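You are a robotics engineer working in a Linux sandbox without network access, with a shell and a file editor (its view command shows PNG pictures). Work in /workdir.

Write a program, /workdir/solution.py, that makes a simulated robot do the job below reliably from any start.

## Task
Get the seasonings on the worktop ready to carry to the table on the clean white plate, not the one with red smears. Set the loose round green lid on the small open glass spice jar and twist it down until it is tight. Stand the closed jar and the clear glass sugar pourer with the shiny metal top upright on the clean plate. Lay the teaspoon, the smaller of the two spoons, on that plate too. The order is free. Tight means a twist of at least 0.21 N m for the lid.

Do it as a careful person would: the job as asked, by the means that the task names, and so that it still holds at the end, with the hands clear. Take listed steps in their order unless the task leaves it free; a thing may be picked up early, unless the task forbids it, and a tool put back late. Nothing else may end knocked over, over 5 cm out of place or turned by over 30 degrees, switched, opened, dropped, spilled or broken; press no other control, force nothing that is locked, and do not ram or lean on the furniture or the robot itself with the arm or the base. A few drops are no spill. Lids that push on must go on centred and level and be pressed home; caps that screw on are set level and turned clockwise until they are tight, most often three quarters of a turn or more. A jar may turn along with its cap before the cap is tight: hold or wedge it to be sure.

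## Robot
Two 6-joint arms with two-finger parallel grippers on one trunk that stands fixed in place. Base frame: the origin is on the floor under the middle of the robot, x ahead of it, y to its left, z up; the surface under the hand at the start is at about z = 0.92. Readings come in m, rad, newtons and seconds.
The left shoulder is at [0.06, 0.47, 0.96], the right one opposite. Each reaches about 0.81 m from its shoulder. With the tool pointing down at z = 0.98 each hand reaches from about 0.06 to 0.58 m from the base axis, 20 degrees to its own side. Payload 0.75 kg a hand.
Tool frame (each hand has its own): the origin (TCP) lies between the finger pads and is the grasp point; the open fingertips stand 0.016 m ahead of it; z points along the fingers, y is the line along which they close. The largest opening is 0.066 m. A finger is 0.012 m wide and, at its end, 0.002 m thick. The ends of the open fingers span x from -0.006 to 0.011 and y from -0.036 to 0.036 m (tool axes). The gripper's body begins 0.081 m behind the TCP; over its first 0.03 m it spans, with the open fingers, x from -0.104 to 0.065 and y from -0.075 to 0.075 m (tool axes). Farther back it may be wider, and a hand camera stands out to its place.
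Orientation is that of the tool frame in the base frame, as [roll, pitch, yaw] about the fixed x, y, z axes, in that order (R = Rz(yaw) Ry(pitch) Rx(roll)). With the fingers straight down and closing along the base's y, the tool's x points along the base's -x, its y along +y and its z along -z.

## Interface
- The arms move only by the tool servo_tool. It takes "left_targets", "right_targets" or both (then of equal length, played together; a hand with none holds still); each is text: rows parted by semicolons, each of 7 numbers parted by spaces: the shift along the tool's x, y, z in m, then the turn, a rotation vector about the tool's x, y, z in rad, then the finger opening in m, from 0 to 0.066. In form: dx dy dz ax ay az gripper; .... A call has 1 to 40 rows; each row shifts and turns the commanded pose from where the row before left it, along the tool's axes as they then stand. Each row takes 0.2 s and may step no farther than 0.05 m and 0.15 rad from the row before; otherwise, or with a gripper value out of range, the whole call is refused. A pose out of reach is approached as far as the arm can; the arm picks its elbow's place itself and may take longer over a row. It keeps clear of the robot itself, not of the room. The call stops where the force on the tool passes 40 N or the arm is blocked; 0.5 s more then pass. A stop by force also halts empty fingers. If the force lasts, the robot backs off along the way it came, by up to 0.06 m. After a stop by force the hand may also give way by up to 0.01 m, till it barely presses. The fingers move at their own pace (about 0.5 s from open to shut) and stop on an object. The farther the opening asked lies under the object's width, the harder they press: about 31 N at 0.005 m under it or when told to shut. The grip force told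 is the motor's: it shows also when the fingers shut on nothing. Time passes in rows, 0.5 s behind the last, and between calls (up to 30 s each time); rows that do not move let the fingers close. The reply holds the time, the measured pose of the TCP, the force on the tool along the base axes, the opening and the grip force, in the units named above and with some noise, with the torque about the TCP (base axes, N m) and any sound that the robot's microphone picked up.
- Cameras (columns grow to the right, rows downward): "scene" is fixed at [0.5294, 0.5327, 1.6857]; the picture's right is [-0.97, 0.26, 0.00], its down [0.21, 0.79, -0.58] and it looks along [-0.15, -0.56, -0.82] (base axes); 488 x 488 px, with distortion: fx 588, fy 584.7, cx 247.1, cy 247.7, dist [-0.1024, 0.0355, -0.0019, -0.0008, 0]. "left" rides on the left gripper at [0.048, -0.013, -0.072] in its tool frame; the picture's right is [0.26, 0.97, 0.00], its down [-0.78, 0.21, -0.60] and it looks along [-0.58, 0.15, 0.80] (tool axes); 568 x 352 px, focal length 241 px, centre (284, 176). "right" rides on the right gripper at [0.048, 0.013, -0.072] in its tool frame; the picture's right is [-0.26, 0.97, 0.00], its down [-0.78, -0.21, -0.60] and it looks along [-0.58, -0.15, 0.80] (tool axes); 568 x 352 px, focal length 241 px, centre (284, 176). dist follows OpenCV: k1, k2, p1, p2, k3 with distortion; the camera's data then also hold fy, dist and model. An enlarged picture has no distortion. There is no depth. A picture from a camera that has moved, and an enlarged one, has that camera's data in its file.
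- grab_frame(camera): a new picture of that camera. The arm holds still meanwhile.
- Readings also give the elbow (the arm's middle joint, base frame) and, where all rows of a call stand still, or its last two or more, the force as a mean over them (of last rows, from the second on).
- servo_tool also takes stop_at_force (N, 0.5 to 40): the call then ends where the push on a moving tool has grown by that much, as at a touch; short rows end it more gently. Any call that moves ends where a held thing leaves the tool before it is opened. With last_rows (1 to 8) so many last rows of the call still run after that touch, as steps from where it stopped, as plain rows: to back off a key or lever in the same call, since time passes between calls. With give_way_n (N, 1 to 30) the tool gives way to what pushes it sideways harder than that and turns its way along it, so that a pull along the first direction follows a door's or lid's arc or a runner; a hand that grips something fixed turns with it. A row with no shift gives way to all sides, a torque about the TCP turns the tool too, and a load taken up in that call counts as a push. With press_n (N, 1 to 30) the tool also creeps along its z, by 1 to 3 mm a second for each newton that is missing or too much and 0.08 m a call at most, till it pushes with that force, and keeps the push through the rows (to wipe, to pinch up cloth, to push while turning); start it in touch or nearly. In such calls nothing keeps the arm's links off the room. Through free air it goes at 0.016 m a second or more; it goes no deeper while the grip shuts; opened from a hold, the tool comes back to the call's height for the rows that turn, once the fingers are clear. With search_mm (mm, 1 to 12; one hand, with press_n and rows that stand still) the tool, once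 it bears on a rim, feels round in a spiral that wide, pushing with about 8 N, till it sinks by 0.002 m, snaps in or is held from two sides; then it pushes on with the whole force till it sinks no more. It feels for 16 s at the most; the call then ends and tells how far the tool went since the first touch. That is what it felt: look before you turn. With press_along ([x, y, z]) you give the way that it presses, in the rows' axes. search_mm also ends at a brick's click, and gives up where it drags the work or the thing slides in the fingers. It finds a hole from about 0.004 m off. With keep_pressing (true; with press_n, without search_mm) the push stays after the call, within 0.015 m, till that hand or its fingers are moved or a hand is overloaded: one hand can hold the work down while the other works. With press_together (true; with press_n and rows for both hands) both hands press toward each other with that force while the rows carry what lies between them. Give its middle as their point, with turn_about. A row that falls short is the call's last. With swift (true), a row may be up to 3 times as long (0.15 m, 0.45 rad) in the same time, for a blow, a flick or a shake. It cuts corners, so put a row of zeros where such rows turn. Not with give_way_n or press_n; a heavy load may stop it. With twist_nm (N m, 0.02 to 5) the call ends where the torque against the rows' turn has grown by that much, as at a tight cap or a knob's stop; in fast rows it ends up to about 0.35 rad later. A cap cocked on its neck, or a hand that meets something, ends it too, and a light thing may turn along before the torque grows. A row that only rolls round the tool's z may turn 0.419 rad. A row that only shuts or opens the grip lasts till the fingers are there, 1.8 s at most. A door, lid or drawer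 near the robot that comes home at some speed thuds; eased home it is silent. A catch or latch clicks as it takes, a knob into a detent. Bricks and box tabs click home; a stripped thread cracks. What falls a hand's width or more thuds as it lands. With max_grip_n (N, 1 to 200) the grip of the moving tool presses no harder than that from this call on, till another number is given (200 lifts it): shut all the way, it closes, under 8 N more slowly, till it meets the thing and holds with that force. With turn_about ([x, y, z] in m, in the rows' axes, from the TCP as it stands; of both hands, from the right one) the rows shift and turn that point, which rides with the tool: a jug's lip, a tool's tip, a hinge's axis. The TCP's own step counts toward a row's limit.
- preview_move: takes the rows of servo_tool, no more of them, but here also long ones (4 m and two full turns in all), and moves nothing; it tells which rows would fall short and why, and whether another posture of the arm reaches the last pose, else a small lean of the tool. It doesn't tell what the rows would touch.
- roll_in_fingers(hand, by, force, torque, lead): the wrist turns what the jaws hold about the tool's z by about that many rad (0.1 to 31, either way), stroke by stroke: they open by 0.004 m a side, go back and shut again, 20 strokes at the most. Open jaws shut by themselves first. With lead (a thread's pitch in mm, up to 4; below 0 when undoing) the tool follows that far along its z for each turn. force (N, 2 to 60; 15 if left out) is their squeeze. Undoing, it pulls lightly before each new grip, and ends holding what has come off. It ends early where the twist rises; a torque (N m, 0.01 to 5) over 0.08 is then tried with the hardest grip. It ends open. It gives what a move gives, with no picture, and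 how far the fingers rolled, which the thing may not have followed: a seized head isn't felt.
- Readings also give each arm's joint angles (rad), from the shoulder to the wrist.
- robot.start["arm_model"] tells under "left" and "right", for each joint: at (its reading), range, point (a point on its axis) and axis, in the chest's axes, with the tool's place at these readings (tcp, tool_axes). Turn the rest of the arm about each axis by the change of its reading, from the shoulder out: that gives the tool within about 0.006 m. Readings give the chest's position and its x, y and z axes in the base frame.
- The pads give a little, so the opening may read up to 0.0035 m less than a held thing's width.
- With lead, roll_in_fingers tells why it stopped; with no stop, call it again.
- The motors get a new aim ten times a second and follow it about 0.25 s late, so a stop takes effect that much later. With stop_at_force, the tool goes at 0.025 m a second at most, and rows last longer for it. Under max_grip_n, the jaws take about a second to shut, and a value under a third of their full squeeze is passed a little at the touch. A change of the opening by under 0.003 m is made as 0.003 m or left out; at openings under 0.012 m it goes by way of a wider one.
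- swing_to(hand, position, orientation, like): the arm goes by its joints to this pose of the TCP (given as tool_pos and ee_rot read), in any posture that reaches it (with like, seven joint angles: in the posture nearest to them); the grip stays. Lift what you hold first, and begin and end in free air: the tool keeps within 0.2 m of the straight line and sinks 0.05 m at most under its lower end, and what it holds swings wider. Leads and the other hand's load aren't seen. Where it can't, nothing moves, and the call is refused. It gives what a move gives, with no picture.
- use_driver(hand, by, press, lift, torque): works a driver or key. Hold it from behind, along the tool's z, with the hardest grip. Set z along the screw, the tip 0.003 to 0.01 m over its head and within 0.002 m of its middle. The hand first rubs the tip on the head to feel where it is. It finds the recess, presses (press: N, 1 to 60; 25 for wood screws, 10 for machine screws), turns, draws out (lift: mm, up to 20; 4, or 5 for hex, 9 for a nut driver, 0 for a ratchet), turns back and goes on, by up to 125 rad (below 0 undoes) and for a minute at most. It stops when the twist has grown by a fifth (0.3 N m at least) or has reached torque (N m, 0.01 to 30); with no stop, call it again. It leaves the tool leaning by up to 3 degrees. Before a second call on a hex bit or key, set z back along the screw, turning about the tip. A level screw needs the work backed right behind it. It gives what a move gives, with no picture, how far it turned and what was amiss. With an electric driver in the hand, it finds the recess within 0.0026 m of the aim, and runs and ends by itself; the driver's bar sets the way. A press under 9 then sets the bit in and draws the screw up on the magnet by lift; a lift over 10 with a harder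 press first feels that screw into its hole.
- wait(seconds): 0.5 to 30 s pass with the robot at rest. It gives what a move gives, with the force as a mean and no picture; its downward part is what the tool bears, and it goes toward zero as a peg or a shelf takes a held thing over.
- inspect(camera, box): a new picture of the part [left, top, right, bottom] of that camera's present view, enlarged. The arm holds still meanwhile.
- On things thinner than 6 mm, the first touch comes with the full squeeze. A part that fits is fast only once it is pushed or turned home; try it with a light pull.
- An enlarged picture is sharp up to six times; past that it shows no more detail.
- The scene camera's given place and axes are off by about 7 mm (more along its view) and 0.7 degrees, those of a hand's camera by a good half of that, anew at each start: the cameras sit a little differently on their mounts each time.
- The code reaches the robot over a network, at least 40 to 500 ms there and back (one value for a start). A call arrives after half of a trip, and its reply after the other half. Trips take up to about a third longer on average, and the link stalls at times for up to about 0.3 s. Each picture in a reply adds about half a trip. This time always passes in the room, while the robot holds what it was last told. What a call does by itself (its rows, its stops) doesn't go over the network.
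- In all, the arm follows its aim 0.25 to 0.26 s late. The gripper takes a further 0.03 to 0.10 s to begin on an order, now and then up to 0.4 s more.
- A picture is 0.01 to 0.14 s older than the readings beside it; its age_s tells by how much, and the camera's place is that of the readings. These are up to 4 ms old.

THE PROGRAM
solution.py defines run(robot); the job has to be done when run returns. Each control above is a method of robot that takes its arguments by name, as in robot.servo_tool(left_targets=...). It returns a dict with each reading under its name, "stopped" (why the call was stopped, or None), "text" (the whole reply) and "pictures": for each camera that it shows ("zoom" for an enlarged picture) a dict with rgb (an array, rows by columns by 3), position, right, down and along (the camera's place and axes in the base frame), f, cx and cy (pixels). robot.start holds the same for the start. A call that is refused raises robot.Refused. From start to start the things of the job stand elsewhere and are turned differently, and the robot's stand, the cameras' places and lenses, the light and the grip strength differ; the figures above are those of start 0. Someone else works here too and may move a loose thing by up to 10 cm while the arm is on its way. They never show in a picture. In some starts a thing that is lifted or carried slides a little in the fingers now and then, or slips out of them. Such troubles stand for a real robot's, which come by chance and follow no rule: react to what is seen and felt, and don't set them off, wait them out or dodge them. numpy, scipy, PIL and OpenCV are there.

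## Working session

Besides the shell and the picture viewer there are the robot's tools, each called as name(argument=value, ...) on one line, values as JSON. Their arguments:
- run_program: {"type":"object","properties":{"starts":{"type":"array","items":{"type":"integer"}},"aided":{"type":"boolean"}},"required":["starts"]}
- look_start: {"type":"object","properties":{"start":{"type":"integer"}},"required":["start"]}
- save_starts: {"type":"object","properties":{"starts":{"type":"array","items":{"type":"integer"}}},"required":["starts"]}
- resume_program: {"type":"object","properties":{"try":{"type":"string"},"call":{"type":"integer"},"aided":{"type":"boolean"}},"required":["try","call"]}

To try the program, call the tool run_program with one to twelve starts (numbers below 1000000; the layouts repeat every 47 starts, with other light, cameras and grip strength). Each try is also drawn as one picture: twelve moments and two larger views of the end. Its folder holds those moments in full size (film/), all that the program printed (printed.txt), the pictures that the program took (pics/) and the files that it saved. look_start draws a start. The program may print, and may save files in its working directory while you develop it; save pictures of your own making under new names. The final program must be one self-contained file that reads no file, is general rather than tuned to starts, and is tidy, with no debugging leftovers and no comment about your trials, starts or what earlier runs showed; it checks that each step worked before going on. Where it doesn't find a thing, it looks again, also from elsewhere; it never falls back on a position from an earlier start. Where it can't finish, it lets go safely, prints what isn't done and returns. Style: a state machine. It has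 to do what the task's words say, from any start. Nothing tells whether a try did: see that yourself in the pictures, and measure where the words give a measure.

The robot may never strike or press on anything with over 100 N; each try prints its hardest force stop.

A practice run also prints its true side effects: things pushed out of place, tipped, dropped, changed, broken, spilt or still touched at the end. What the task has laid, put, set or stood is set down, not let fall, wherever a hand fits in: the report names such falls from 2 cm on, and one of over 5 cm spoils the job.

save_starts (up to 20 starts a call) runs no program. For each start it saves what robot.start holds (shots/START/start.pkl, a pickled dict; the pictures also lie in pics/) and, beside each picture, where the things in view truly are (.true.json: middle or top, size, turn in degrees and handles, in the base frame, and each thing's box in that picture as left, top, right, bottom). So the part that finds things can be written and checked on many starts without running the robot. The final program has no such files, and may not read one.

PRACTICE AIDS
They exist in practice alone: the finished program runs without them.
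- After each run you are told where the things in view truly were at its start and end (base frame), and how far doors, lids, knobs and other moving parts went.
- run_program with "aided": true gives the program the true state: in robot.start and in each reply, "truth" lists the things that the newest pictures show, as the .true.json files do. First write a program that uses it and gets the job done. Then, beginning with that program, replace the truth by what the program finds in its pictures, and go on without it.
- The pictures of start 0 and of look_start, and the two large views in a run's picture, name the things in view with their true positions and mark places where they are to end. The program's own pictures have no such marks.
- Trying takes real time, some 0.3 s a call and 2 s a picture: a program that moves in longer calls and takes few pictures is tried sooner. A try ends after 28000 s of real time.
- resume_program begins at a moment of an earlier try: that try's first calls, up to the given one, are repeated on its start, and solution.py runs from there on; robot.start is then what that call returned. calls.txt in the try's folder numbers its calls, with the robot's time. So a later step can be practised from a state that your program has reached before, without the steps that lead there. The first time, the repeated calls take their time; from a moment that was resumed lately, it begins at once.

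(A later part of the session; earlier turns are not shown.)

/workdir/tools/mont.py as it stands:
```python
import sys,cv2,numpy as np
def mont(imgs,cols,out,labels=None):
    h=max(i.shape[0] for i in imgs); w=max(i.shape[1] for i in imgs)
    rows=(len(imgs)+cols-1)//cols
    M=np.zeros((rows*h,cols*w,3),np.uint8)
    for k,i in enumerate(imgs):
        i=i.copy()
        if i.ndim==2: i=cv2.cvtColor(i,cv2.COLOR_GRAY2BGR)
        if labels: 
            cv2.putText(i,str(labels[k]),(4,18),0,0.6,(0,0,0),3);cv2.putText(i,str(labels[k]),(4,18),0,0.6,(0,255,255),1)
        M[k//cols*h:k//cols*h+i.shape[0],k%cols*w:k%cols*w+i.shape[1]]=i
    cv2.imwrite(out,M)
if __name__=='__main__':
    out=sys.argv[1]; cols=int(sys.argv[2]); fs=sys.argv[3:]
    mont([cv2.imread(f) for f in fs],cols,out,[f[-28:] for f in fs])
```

run_program(starts=[40,41,42,43,44,45], aided=false)

```text
start 40: the program ran to its end; ended at 450 s after 310 calls; force stops 0; side effects: none; picture: runs/037_start40/film.png
truly, at the start (base frame, m): teaspoon middle [0.311, 0.024, 0.927], turned 138.0 degrees; side plate middle [0.384, 0.216, 0.93], turned 176.0 degrees; spice jar middle [0.453, -0.055, 0.97], turned -163.0 degrees; sugar pourer middle [0.615, -0.013, 0.987], turned 5.0 degrees; lid middle [0.43, -0.25, 0.929], turned -90.0 degrees; tumbler middle [0.555, 0.295, 0.966], turned -90.0 degrees; mug middle [0.598, 0.175, 0.967], turned 155.0 degrees; coffee tin lid middle [0.605, -0.145, 0.988], turned -90.0 degrees; dishwasher tablet middle [0.547, -0.242, 0.931], turned -86.0 degrees; spoon middle [0.35, 0.55, 0.929], turned -90.0 degrees; dishwasher tablet middle [0.546, -0.283, 0.931], turned -96.0 degrees; ground coffee tin middle [0.605, -0.145, 0.955], turned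 -90.0 degrees; tablet dish middle [0.565, -0.28, 0.934], turned -90.0 degrees; espresso cup middle [0.605, 0.39, 0.948], turned -140.0 degrees; dishwasher tablet middle [0.585, -0.26, 0.931], turned -82.0 degrees; dishwasher tablet middle [0.582, -0.312, 0.931], turned -102.0 degrees
truly, at the end (base frame, m): teaspoon middle [0.342, 0.211, 0.937], turned 102.0 degrees; side plate middle [0.384, 0.216, 0.93], turned 176.0 degrees; spice jar middle [0.387, 0.252, 0.976], turned -140.0 degrees; sugar pourer middle [0.4, 0.192, 0.994], turned 28.0 degrees; lid middle [0.387, 0.252, 1.021], turned -20.0 degrees; spoon middle [0.35, 0.55, 0.929], turned -90.0 degrees
truly, parts that move: kitchen scale tare button slides from 0 (shut) to 2 (open) mm: -0 at the start, -0 to -0 on the way, -0 at the end; kettle lid turns from 0 (shut) to 82 (open) degrees: -0 at the start, -0 to -0 on the way, -0 at the end; kettle switch turns from 0 (shut) to 14 (open) degrees: 0 at the start, 0 to 0 on the way, 0 at the end; top drawer slides from 0 (shut) to 585 (open) mm: 0 at the start, 0 to 0 on the way, 0 at the end; left hot plate heat dial turns from 210 (shut) to 0 (open) degrees: 210 at the start, 210 to 210 on the way, 210 at the end; second drawer slides from 0 (shut) to 585 (open) mm: 0 at the start, 0 to 0 on the way, 0 at the end
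In lay_spoon: the spoon isn't in the fingers as it should be.

start 41: the program ran to its end; ended at 432 s after 269 calls; force stops 0; side effects: none; picture: runs/037_start41/film.png
truly, at the start (base frame, m): teaspoon middle [0.332, -0.124, 0.927], turned 84.0 degrees; side plate middle [0.391, 0.208, 0.93], turned 94.0 degrees; spice jar middle [0.457, -0.012, 0.97], turned -87.0 degrees; sugar pourer middle [0.62, 0.047, 0.987], turned 0.0 degrees; lid middle [0.43, -0.25, 0.929], turned -90.0 degrees; coffee tin lid middle [0.605, -0.145, 0.988], turned -90.0 degrees; tumbler middle [0.555, 0.295, 0.966], turned -90.0 degrees; dishwasher tablet middle [0.547, -0.242, 0.931], turned -86.0 degrees; ground coffee tin middle [0.605, -0.145, 0.955], turned -90.0 degrees; mug middle [0.598, 0.175, 0.967], turned 155.0 degrees; dishwasher tablet middle [0.546, -0.283, 0.931], turned -96.0 degrees; tablet dish middle [0.565, -0.28, 0.934], turned -90.0 degrees; dishwasher tablet middle [0.585, -0.26, 0.931], turned -82.0 degrees; dishwasher tablet middle [0.582, -0.312, 0.931], turned -102.0 degrees; spoon middle [0.35, 0.55, 0.929], turned -90.0 degrees
truly, at the end (base frame, m): teaspoon middle [0.352, 0.202, 0.936], turned 102.0 degrees; side plate middle [0.391, 0.208, 0.93], turned 94.0 degrees; spice jar middle [0.402, 0.245, 0.976], turned -63.0 degrees; sugar pourer middle [0.405, 0.18, 0.994], turned -3.0 degrees; lid middle [0.402, 0.245, 1.021], turned -26.0 degrees; spoon middle [0.35, 0.55, 0.929], turned -90.0 degrees
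truly, parts that move: kitchen scale tare button slides from 0 (shut) to 2 (open) mm: -0 at the start, -0 to -0 on the way, -0 at the end; kettle lid turns from 0 (shut) to 82 (open) degrees: -0 at the start, -0 to -0 on the way, -0 at the end; kettle switch turns from 0 (shut) to 14 (open) degrees: 0 at the start, 0 to 0 on the way, 0 at the end; top drawer slides from 0 (shut) to 585 (open) mm: 0 at the start, 0 to 0 on the way, 0 at the end; left hot plate heat dial turns from 210 (shut) to 0 (open) degrees: 210 at the start, 210 to 210 on the way, 210 at the end; second drawer slides from 0 (shut) to 585 (open) mm: 0 at the start, 0 to 0 on the way, 0 at the end

start 42: the program ran to its end; ended at 438 s after 280 calls; force stops 0; side effects: none; picture: runs/037_start42/film.png
truly, at the start (base frame, m): teaspoon middle [0.36, -0.044, 0.927], turned 154.0 degrees; side plate middle [0.442, 0.255, 0.93], turned -93.0 degrees; spice jar middle [0.518, -0.094, 0.97], turned -93.0 degrees; sugar pourer middle [0.527, -0.001, 0.987], turned 84.0 degrees; lid middle [0.48, -0.2, 0.929], turned -90.0 degrees; tumbler middle [0.605, 0.345, 0.966], turned -90.0 degrees; dishwasher tablet middle [0.597, -0.192, 0.931], turned -86.0 degrees; mug middle [0.648, 0.225, 0.967], turned 155.0 degrees; dishwasher tablet middle [0.596, -0.233, 0.931], turned -96.0 degrees; coffee tin lid middle [0.655, -0.095, 0.988], turned -90.0 degrees; tablet dish middle [0.615, -0.23, 0.934], turned -90.0 degrees; ground coffee tin middle [0.655, -0.095, 0.955], turned -90.0 degrees; dishwasher tablet middle [0.635, -0.21, 0.931], turned -82.0 degrees; dishwasher tablet middle [0.632, -0.262, 0.931], turned -102.0 degrees
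truly, at the end (base frame, m): teaspoon middle [0.4, 0.251, 0.937], turned 102.0 degrees; side plate middle [0.442, 0.255, 0.93], turned -93.0 degrees; spice jar middle [0.444, 0.294, 0.976], turned -57.0 degrees; sugar pourer middle [0.459, 0.229, 0.994], turned 100.0 degrees; lid middle [0.444, 0.294, 1.021], turned -66.0 degrees
truly, parts that move: kitchen scale tare button slides from 0 (shut) to 2 (open) mm: -0 at the start, -0 to -0 on the way, -0 at the end; top drawer slides from 0 (shut) to 585 (open) mm: 0 at the start, 0 to 0 on the way, 0 at the end; kettle switch turns from 0 (shut) to 14 (open) degrees: 0 at the start, 0 to 0 on the way, 0 at the end; kettle lid turns from 0 (shut) to 82 (open) degrees: -0 at the start, -0 to -0 on the way, -0 at the end; left hot plate heat dial turns from 210 (shut) to 0 (open) degrees: 210 at the start, 210 to 210 on the way, 210 at the end; second drawer slides from 0 (shut) to 585 (open) mm: 0 at the start, 0 to 0 on the way, 0 at the end; store cupboard drawer slides from 0 (shut) to 585 (open) mm: 0 at the start, 0 to 0 on the way, 0 at the end

start 43: the program ran to its end; ended at 490 s after 323 calls; force stops 0; side effects: none; picture: runs/037_start43/film.png
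truly, at the start (base frame, m): teaspoon middle [0.374, -0.192, 0.927], turned -168.0 degrees; side plate middle [0.396, 0.167, 0.93], turned -9.0 degrees; spice jar middle [0.496, -0.066, 0.97], turned 59.0 degrees; sugar pourer middle [0.649, -0.039, 0.987], turned 67.0 degrees; lid middle [0.48, -0.3, 0.929], turned -90.0 degrees; dishwasher tablet middle [0.597, -0.292, 0.931], turned -86.0 degrees; coffee tin lid middle [0.655, -0.195, 0.988], turned -90.0 degrees; dishwasher tablet middle [0.596, -0.333, 0.931], turned -96.0 degrees; ground coffee tin middle [0.655, -0.195, 0.955], turned -90.0 degrees; tablet dish middle [0.615, -0.33, 0.934], turned -90.0 degrees; tumbler middle [0.605, 0.245, 0.966], turned -90.0 degrees; dishwasher tablet middle [0.635, -0.31, 0.931], turned -82.0 degrees; mug middle [0.648, 0.125, 0.967], turned 155.0 degrees; dishwasher tablet middle [0.632, -0.362, 0.931], turned -102.0 degrees
truly, at the end (base frame, m): teaspoon middle [0.355, 0.157, 0.937], turned 102.0 degrees; side plate middle [0.396, 0.167, 0.93], turned -9.0 degrees; spice jar middle [0.405, 0.203, 0.976], turned 83.0 degrees; sugar pourer middle [0.411, 0.141, 0.994], turned 95.0 degrees; lid middle [0.405, 0.203, 1.021], turned -13.0 degrees; spoon middle [0.4, 0.5, 0.929], turned -90.0 degrees
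truly, parts that move: kitchen scale tare button slides from 0 (shut) to 2 (open) mm: -0 at the start, -0 to -0 on the way, -0 at the end; top drawer slides from 0 (shut) to 585 (open) mm: 0 at the start, 0 to 0 on the way, 0 at the end; kettle switch turns from 0 (shut) to 14 (open) degrees: 0 at the start, 0 to 0 on the way, 0 at the end; left hot plate heat dial turns from 210 (shut) to 0 (open) degrees: 210 at the start, 210 to 210 on the way, 210 at the end; kettle lid turns from 0 (shut) to 82 (open) degrees: -0 at the start, -0 to -0 on the way, -0 at the end; second drawer slides from 0 (shut) to 585 (open) mm: 0 at the start, 0 to 0 on the way, 0 at the end

start 44: the program ran to its end; ended at 451 s after 301 calls; force stops 0; side effects: none; picture: runs/037_start44/film.png
truly, at the start (base frame, m): teaspoon middle [0.398, -0.017, 0.927], turned -174.0 degrees; side plate middle [0.489, 0.233, 0.93], turned 4.0 degrees; spice jar middle [0.571, -0.173, 0.97], turned -125.0 degrees; sugar pourer middle [0.653, -0.036, 0.987], turned 26.0 degrees; lid middle [0.53, -0.25, 0.929], turned -90.0 degrees
truly, at the end (base frame, m): teaspoon middle [0.443, 0.226, 0.938], turned 100.0 degrees; side plate middle [0.489, 0.233, 0.93], turned 4.0 degrees; spice jar middle [0.491, 0.27, 0.976], turned -73.0 degrees; sugar pourer middle [0.498, 0.201, 0.994], turned 59.0 degrees; lid middle [0.491, 0.27, 1.021], turned -6.0 degrees
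truly, parts that move: kitchen scale tare button slides from 0 (shut) to 2 (open) mm: -0 at the start, -0 to -0 on the way, -0 at the end; kettle switch turns from 0 (shut) to 14 (open) degrees: 0 at the start, 0 to 0 on the way, 0 at the end; top drawer slides from 0 (shut) to 585 (open) mm: 0 at the start, 0 to 0 on the way, 0 at the end; left hot plate heat dial turns from 210 (shut) to 0 (open) degrees: 210 at the start, 210 to 210 on the way, 210 at the end; kettle lid turns from 0 (shut) to 82 (open) degrees: -0 at the start, -0 to -0 on the way, -0 at the end; second drawer slides from 0 (shut) to 585 (open) mm: 0 at the start, 0 to 0 on the way, 0 at the end; store cupboard drawer slides from 0 (shut) to 585 (open) mm: 0 at the start, 0 to 0 on the way, 0 at the end

start 45: the program ran to its end; ended at 409 s after 275 calls; force stops 0; side effects: none; picture: runs/037_start45/film.png
truly, at the start (base frame, m): teaspoon middle [0.386, -0.023, 0.927], turned -119.0 degrees; side plate middle [0.4, 0.218, 0.93], turned 106.0 degrees; spice jar middle [0.503, -0.233, 0.97], turned 168.0 degrees; sugar pourer middle [0.631, -0.003, 0.987], turned -66.0 degrees; lid middle [0.48, -0.3, 0.929], turned -90.0 degrees; tumbler middle [0.605, 0.245, 0.966], turned -90.0 degrees; dishwasher tablet middle [0.597, -0.292, 0.931], turned -86.0 degrees; coffee tin lid middle [0.655, -0.195, 0.988], turned -90.0 degrees; mug middle [0.648, 0.125, 0.967], turned 155.0 degrees; dishwasher tablet middle [0.596, -0.333, 0.931], turned -96.0 degrees; ground coffee tin middle [0.655, -0.195, 0.955], turned -90.0 degrees; spoon middle [0.4, 0.5, 0.929], turned -90.0 degrees; tablet dish middle [0.615, -0.33, 0.934], turned -90.0 degrees
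truly, at the end (base frame, m): teaspoon middle [0.356, 0.213, 0.937], turned 102.0 degrees; side plate middle [0.4, 0.218, 0.93], turned 106.0 degrees; spice jar middle [0.396, 0.253, 0.976], turned -147.0 degrees; sugar pourer middle [0.406, 0.19, 0.994], turned -43.0 degrees; lid middle [0.396, 0.253, 1.021], turned -13.0 degrees; spoon middle [0.4, 0.5, 0.929], turned -90.0 degrees
truly, parts that move: kitchen scale tare button slides from 0 (shut) to 2 (open) mm: -0 at the start, -0 to -0 on the way, -0 at the end; top drawer slides from 0 (shut) to 585 (open) mm: 0 at the start, 0 to 0 on the way, 0 at the end; kettle switch turns from 0 (shut) to 14 (open) degrees: 0 at the start, 0 to 0 on the way, 0 at the end; left hot plate heat dial turns from 210 (shut) to 0 (open) degrees: 210 at the start, 210 to 210 on the way, 210 at the end; kettle lid turns from 0 (shut) to 82 (open) degrees: -0 at the start, -0 to -0 on the way, -0 at the end
```

```bash
cd /workdir; ls runs/037_start40 runs/037_start40/film; sed -n 165,172p runs/037_start40/calls.txt; python3 - <<'EOF'
import cv2,glob,json,numpy as np,sys
sys.path.insert(0,'tools')
from mont import mont
ims=[];lab=[]
for d in sorted(glob.glob('runs/037*')):
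    P=sorted(glob.glob(d+'/pics/*zoom*.png'))[-9:]
    for p in (P[0],P[1]): ims.append(cv2.resize(cv2.imread(p),None,fx=.72,fy=.72)); lab.append(d[-7:])
mont(ims[0::2]+ims[1::2],6,'/tmp/a.png',lab[0::2]+lab[1::2])
print([ (n,n%47) for n in (181,182,183,184,185,186,187,200,215,222,341)])
EOF
```

```text
runs/037_start40:
calls.txt
film
film.png
pics
printed.txt
solution.py

runs/037_start40/film:
00_0s.png
01_19s.png
02_45s.png
03_66s.png
04_80s.png
05_137s.png
06_167s.png
07_211s.png
08_265s.png
09_311s.png
10_392s.png
11_450s.png
165 269.5 s servo_tool
166 269.6 s grab_frame
167 269.8 s grab_frame
168 271.6 s servo_tool
169 272.6 s servo_tool
170 273.6 s servo_tool
171 274.7 s servo_tool
172 275.9 s servo_tool
[(181, 40), (182, 41), (183, 42), (184, 43), (185, 44), (186, 45), (187, 46), (200, 12), (215, 27), (222, 34), (341, 12)]
```

View /tmp/a.png

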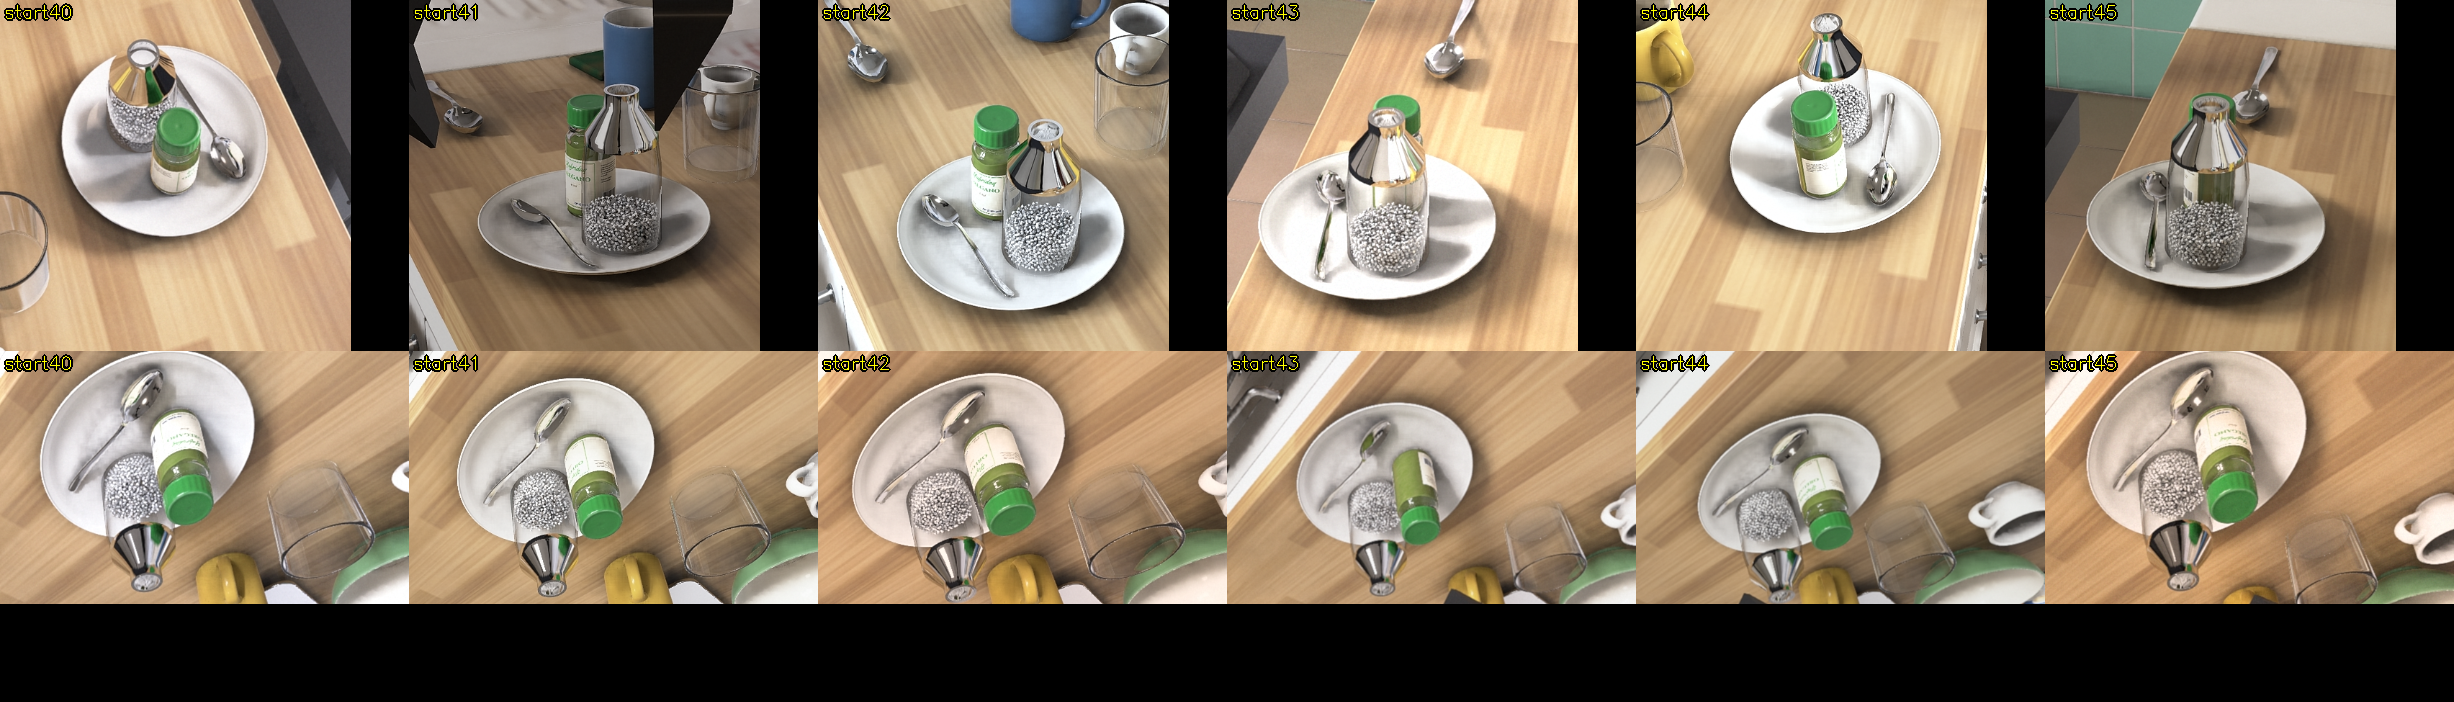

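run_program(starts=[46,5011,5019,5027,5035,5043], aided=false)

```text
start 46: the program ran to its end; ended at 557 s after 360 calls; force stops 7, the hardest at 40 N; side effects: none; picture: runs/038_start46/film.png
truly, at the start (base frame, m): teaspoon middle [0.317, -0.032, 0.927], turned -8.0 degrees; side plate middle [0.371, 0.137, 0.93], turned -4.0 degrees; spice jar middle [0.451, -0.09, 0.97], turned -66.0 degrees; sugar pourer middle [0.644, -0.014, 0.987], turned 71.0 degrees; lid middle [0.43, -0.25, 0.929], turned -90.0 degrees; coffee tin lid middle [0.605, -0.145, 0.988], turned -90.0 degrees; dishwasher tablet middle [0.547, -0.242, 0.931], turned -86.0 degrees; ground coffee tin middle [0.605, -0.145, 0.955], turned -90.0 degrees; dishwasher tablet middle [0.546, -0.283, 0.931], turned -96.0 degrees; tumbler middle [0.555, 0.295, 0.966], turned -90.0 degrees; mug middle [0.598, 0.175, 0.967], turned 155.0 degrees; tablet dish middle [0.565, -0.28, 0.934], turned -90.0 degrees; dishwasher tablet middle [0.585, -0.26, 0.931], turned -82.0 degrees; dishwasher tablet middle [0.582, -0.312, 0.931], turned -102.0 degrees
truly, at the end (base frame, m): teaspoon middle [0.328, 0.136, 0.937], turned 89.0 degrees; side plate middle [0.371, 0.137, 0.93], turned -4.0 degrees; spice jar middle [0.384, 0.175, 0.976], turned -58.0 degrees; sugar pourer middle [0.38, 0.108, 0.994], turned 96.0 degrees; lid middle [0.384, 0.175, 1.021], turned 36.0 degrees; spoon middle [0.35, 0.55, 0.929], turned -90.0 degrees
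truly, parts that move: kitchen scale tare button slides from 0 (shut) to 2 (open) mm: -0 at the start, -0 to -0 on the way, -0 at the end; kettle lid turns from 0 (shut) to 82 (open) degrees: -0 at the start, -0 to -0 on the way, -0 at the end; kettle switch turns from 0 (shut) to 14 (open) degrees: 0 at the start, 0 to 0 on the way, 0 at the end; top drawer slides from 0 (shut) to 585 (open) mm: 0 at the start, 0 to 0 on the way, 0 at the end; left hot plate heat dial turns from 210 (shut) to 0 (open) degrees: 210 at the start, 210 to 210 on the way, 210 at the end; second drawer slides from 0 (shut) to 585 (open) mm: 0 at the start, 0 to 0 on the way, 0 at the end; store cupboard drawer slides from 0 (shut) to 585 (open) mm: 0 at the start, 0 to 0 on the way, 0 at the end
In stand_jar: the jar has slid in the fingers.
In stand_pourer: the left arm was stopped: stopped in row 5 (left hand): the force on the tool passed its limit at 40 N (the readings are from after the stop); the commanded pose is now the measured one.

start 5011: the program ran to its end; ended at 434 s after 305 calls; force stops 0; side effects: none; picture: runs/038_start5011/film.png
truly, at the start (base frame, m): teaspoon middle [0.39, -0.016, 0.927], turned 117.0 degrees; side plate middle [0.417, 0.202, 0.93], turned -96.0 degrees; spice jar middle [0.506, -0.065, 0.97], turned -71.0 degrees; sugar pourer middle [0.67, 0.1, 0.987], turned -10.0 degrees; lid middle [0.48, -0.2, 0.929], turned -90.0 degrees; dishwasher tablet middle [0.597, -0.192, 0.931], turned -86.0 degrees; coffee tin lid middle [0.655, -0.095, 0.988], turned -90.0 degrees; dishwasher tablet middle [0.596, -0.233, 0.931], turned -96.0 degrees; ground coffee tin middle [0.655, -0.095, 0.955], turned -90.0 degrees;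 tablet dish middle [0.615, -0.23, 0.934], turned -90.0 degrees; dishwasher tablet middle [0.635, -0.21, 0.931], turned -82.0 degrees; mug middle [0.648, 0.225, 0.967], turned 155.0 degrees; tumbler middle [0.605, 0.345, 0.966], turned -90.0 degrees
truly, at the end (base frame, m): teaspoon middle [0.373, 0.194, 0.937], turned 101.0 degrees; side plate middle [0.417, 0.202, 0.93], turned -96.0 degrees; spice jar middle [0.419, 0.238, 0.976], turned -46.0 degrees; sugar pourer middle [0.433, 0.177, 0.994], turned -14.0 degrees; lid middle [0.419, 0.238, 1.021], turned 12.0 degrees
truly, parts that move: kitchen scale tare button slides from 0 (shut) to 2 (open) mm: -0 at the start, -0 to -0 on the way, -0 at the end; kettle switch turns from 0 (shut) to 14 (open) degrees: 0 at the start, 0 to 0 on the way, 0 at the end; kettle lid turns from 0 (shut) to 82 (open) degrees: -0 at the start, -0 to -0 on the way, -0 at the end; top drawer slides from 0 (shut) to 585 (open) mm: 0 at the start, 0 to 0 on the way, 0 at the end; left hot plate heat dial turns from 210 (shut) to 0 (open) degrees: 210 at the start, 210 to 210 on the way, 210 at the end; second drawer slides from 0 (shut) to 585 (open) mm: 0 at the start, 0 to 0 on the way, 0 at the end; store cupboard drawer slides from 0 (shut) to 585 (open) mm: 0 at the start, 0 to 0 on the way, 0 at the end
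In stand_pourer: the left arm was stopped: stopped in row 15 (left hand): the held thing left the tool; the commanded pose is now the measured one.

start 5019: the program ran to its end; ended at 510 s after 298 calls; force stops 0; side effects: none; picture: runs/038_start5019/film.png
truly, at the start (base frame, m): teaspoon middle [0.452, -0.027, 0.927], turned -146.0 degrees; side plate middle [0.398, 0.292, 0.93], turned 70.0 degrees; spice jar middle [0.512, -0.117, 0.97], turned -10.0 degrees; sugar pourer middle [0.622, 0.085, 0.987], turned 153.0 degrees; lid middle [0.48, -0.2, 0.929], turned -90.0 degrees; dishwasher tablet middle [0.597, -0.192, 0.931], turned -86.0 degrees; coffee tin lid middle [0.655, -0.095, 0.988], turned -90.0 degrees; dishwasher tablet middle [0.596, -0.233, 0.931], turned -96.0 degrees; tablet dish middle [0.615, -0.23, 0.934], turned -90.0 degrees; ground coffee tin middle [0.655, -0.095, 0.955], turned -90.0 degrees; dishwasher tablet middle [0.635, -0.21, 0.931], turned -82.0 degrees; mug middle [0.648, 0.225, 0.967], turned 155.0 degrees; dishwasher tablet middle [0.632, -0.262, 0.931], turned -102.0 degrees; tumbler middle [0.605, 0.345, 0.966], turned -90.0 degrees
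truly, at the end (base frame, m): teaspoon middle [0.359, 0.286, 0.936], turned 102.0 degrees; side plate middle [0.398, 0.292, 0.93], turned 70.0 degrees; spice jar middle [0.408, 0.331, 0.976], turned 91.0 degrees; sugar pourer middle [0.412, 0.267, 0.994], turned 159.0 degrees; lid middle [0.408, 0.331, 1.021], turned -16.0 degrees
truly, parts that move: kitchen scale tare button slides from 0 (shut) to 2 (open) mm: -0 at the start, -0 to -0 on the way, -0 at the end; top drawer slides from 0 (shut) to 585 (open) mm: 0 at the start, 0 to 0 on the way, 0 at the end; kettle switch turns from 0 (shut) to 14 (open) degrees: 0 at the start, 0 to 0 on the way, 0 at the end; kettle lid turns from 0 (shut) to 82 (open) degrees: -0 at the start, -0 to -0 on the way, -0 at the end; left hot plate heat dial turns from 210 (shut) to 0 (open) degrees: 210 at the start, 210 to 210 on the way, 210 at the end; store cupboard drawer slides from 0 (shut) to 585 (open) mm: 0 at the start, 0 to 0 on the way, 0 at the end

start 5027: the program ran to its end; ended at 533 s after 332 calls; force stops 1, the hardest at 40 N; side effects: none; picture: runs/038_start5027/film.png
truly, at the start (base frame, m): teaspoon middle [0.386, -0.023, 0.927], turned -119.0 degrees; side plate middle [0.4, 0.218, 0.93], turned 106.0 degrees; spice jar middle [0.503, -0.233, 0.97], turned 168.0 degrees; sugar pourer middle [0.631, -0.003, 0.987], turned -66.0 degrees; lid middle [0.48, -0.3, 0.929], turned -90.0 degrees; tumbler middle [0.605, 0.245, 0.966], turned -90.0 degrees; coffee tin lid middle [0.655, -0.195, 0.988], turned -90.0 degrees; dishwasher tablet middle [0.597, -0.292, 0.931], turned -86.0 degrees; spoon middle [0.4, 0.5, 0.929], turned -90.0 degrees; ground coffee tin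 middle [0.655, -0.195, 0.955], turned -90.0 degrees; mug middle [0.648, 0.125, 0.967], turned 155.0 degrees; dishwasher tablet middle [0.596, -0.333, 0.931], turned -96.0 degrees
truly, at the end (base frame, m): teaspoon middle [0.355, 0.207, 0.938], turned 101.0 degrees; side plate middle [0.4, 0.218, 0.93], turned 106.0 degrees; spice jar middle [0.402, 0.255, 0.976], turned -157.0 degrees; sugar pourer middle [0.408, 0.189, 0.994], turned -46.0 degrees; lid middle [0.402, 0.255, 1.021], turned -8.0 degrees; spoon middle [0.4, 0.5, 0.929], turned -90.0 degrees
truly, parts that move: kitchen scale tare button slides from 0 (shut) to 2 (open) mm: -0 at the start, -0 to -0 on the way, -0 at the end; top drawer slides from 0 (shut) to 585 (open) mm: 0 at the start, 0 to 0 on the way, 0 at the end; kettle switch turns from 0 (shut) to 14 (open) degrees: 0 at the start, 0 to 0 on the way, 0 at the end; left hot plate heat dial turns from 210 (shut) to 0 (open) degrees: 210 at the start, 210 to 210 on the way, 210 at the end; kettle lid turns from 0 (shut) to 82 (open) degrees: -0 at the start, -0 to -0 on the way, -0 at the end
In twist_lid: the lid isn't in the fingers as it should be.

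start 5035: the program ran to its end; ended at 491 s after 309 calls; force stops 0; side effects: none; picture: runs/038_start5035/film.png
truly, at the start (base frame, m): teaspoon middle [0.396, -0.045, 0.927], turned 29.0 degrees; side plate middle [0.378, 0.191, 0.93], turned -176.0 degrees; spice jar middle [0.496, -0.133, 0.97], turned -101.0 degrees; sugar pourer middle [0.541, 0.03, 0.987], turned -100.0 degrees; lid middle [0.43, -0.25, 0.929], turned -90.0 degrees; coffee tin lid middle [0.605, -0.145, 0.988], turned -90.0 degrees; dishwasher tablet middle [0.547, -0.242, 0.931], turned -86.0 degrees; ground coffee tin middle [0.605, -0.145, 0.955], turned -90.0 degrees; mug middle [0.598, 0.175, 0.967], turned 155.0 degrees; tumbler middle [0.555, 0.295, 0.966], turned -90.0 degrees; dishwasher tablet middle [0.546, -0.283, 0.931], turned -96.0 degrees; tablet dish middle [0.565, -0.28, 0.934], turned -90.0 degrees; dishwasher tablet middle [0.585, -0.26, 0.931], turned -82.0 degrees; dishwasher tablet middle [0.582, -0.312, 0.931], turned -102.0 degrees
truly, at the end (base frame, m): teaspoon middle [0.332, 0.184, 0.938], turned 101.0 degrees; side plate middle [0.378, 0.191, 0.93], turned -176.0 degrees; spice jar middle [0.377, 0.226, 0.976], turned -77.0 degrees; sugar pourer middle [0.385, 0.16, 0.994], turned -101.0 degrees; lid middle [0.377, 0.226, 1.021], turned -40.0 degrees; spoon middle [0.35, 0.55, 0.929], turned -90.0 degrees
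truly, parts that move: kitchen scale tare button slides from 0 (shut) to 2 (open) mm: -0 at the start, -0 to -0 on the way, -0 at the end; kettle lid turns from 0 (shut) to 82 (open) degrees: -0 at the start, -0 to -0 on the way, -0 at the end; kettle switch turns from 0 (shut) to 14 (open) degrees: 0 at the start, 0 to 0 on the way, 0 at the end; top drawer slides from 0 (shut) to 585 (open) mm: 0 at the start, 0 to 0 on the way, 0 at the end; left hot plate heat dial turns from 210 (shut) to 0 (open) degrees: 210 at the start, 210 to 210 on the way, 210 at the end; second drawer slides from 0 (shut) to 585 (open) mm: 0 at the start, 0 to 0 on the way, 0 at the end; store cupboard drawer slides from 0 (shut) to 585 (open) mm: 0 at the start, 0 to 0 on the way, 0 at the end

start 5043: the program ran to its end; ended at 446 s after 283 calls; force stops 0; side effects: none; picture: runs/038_start5043/film.png
truly, at the start (base frame, m): teaspoon middle [0.38, -0.04, 0.927], turned -85.0 degrees; side plate middle [0.41, 0.15, 0.93], turned -90.0 degrees; spice jar middle [0.471, -0.073, 0.97], turned -8.0 degrees; sugar pourer middle [0.588, 0.019, 0.987], turned -167.0 degrees; lid middle [0.43, -0.25, 0.929], turned -90.0 degrees; tumbler middle [0.555, 0.295, 0.966], turned -90.0 degrees; mug middle [0.598, 0.175, 0.967], turned 155.0 degrees; dishwasher tablet middle [0.547, -0.242, 0.931], turned -86.0 degrees; coffee tin lid middle [0.605, -0.145, 0.988], turned -90.0 degrees; dishwasher tablet middle [0.546, -0.283, 0.931], turned -96.0 degrees; ground coffee tin middle [0.605, -0.145, 0.955], turned -90.0 degrees; tablet dish middle [0.565, -0.28, 0.934], turned -90.0 degrees; dishwasher tablet middle [0.585, -0.26, 0.931], turned -82.0 degrees;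 spoon middle [0.35, 0.55, 0.929], turned -90.0 degrees; espresso cup middle [0.605, 0.39, 0.948], turned -140.0 degrees; dishwasher tablet middle [0.582, -0.312, 0.931], turned -102.0 degrees
truly, at the end (base frame, m): teaspoon middle [0.364, 0.15, 0.937], turned 90.0 degrees; side plate middle [0.41, 0.15, 0.93], turned -90.0 degrees; spice jar middle [0.419, 0.185, 0.976], turned 9.0 degrees; sugar pourer middle [0.408, 0.119, 0.994], turned -171.0 degrees; lid middle [0.419, 0.185, 1.021], turned -18.0 degrees; spoon middle [0.35, 0.55, 0.929], turned -90.0 degrees
truly, parts that move: kitchen scale tare button slides from 0 (shut) to 2 (open) mm: -0 at the start, -0 to -0 on the way, -0 at the end; kettle switch turns from 0 (shut) to 14 (open) degrees: 0 at the start, 0 to 0 on the way, 0 at the end; kettle lid turns from 0 (shut) to 82 (open) degrees: -0 at the start, -0 to -0 on the way, -0 at the end; top drawer slides from 0 (shut) to 585 (open) mm: 0 at the start, 0 to 0 on the way, 0 at the end; left hot plate heat dial turns from 210 (shut) to 0 (open) degrees: 210 at the start, 210 to 210 on the way, 210 at the end
```

```bash
cd /workdir && cmp solution.py final_v1.py && echo same && ls -d runs/038* && for d in runs/038*; do echo == $d; ls $d; done | head -80
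```

```text
same
runs/038_start46
runs/038_start5011
runs/038_start5019
runs/038_start5027
runs/038_start5035
runs/038_start5043
== runs/038_start46
calls.txt
film
film.png
pics
printed.txt
solution.py
== runs/038_start5011
calls.txt
film
film.png
pics
printed.txt
solution.py
== runs/038_start5019
calls.txt
film
film.png
pics
printed.txt
solution.py
== runs/038_start5027
calls.txt
film
film.png
pics
printed.txt
solution.py
== runs/038_start5035
calls.txt
film
film.png
pics
printed.txt
solution.py
== runs/038_start5043
calls.txt
film
film.png
pics
printed.txt
solution.py
```

```bash
cd /workdir && for d in runs/038*; do echo == $d; cat $d/printed.txt | head -40; done
```

```text
== runs/038_start46
In stand_jar: the jar has slid in the fingers.
In stand_pourer: the left arm was stopped: stopped in row 5 (left hand): the force on the tool passed its limit at 40 N (the readings are from after the stop); the commanded pose is now the measured one.
== runs/038_start5011
In stand_pourer: the left arm was stopped: stopped in row 15 (left hand): the held thing left the tool; the commanded pose is now the measured one.
== runs/038_start5019
== runs/038_start5027
In twist_lid: the lid isn't in the fingers as it should be.
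== runs/038_start5035
== runs/038_start5043
```

```bash
cd /workdir; ls runs/038_start46/film; cat runs/038_start46/calls.txt | cut -c1-220 | wc -l; grep -n -i "force\|stopped" runs/038_start46/calls.txt | cut -c1-260 | head -40; echo; head -5 runs/038_start46/calls.txt | cut -c1-300
```

```text
00_0s.png
01_27s.png
02_46s.png
03_75s.png
04_125s.png
05_166s.png
06_200s.png
07_257s.png
08_320s.png
09_401s.png
10_469s.png
11_557s.png
360

1 0.8 s swing_to
2 5.1 s servo_tool
3 6.0 s swing_to
4 10.3 s servo_tool
5 14.9 s servo_tool
```

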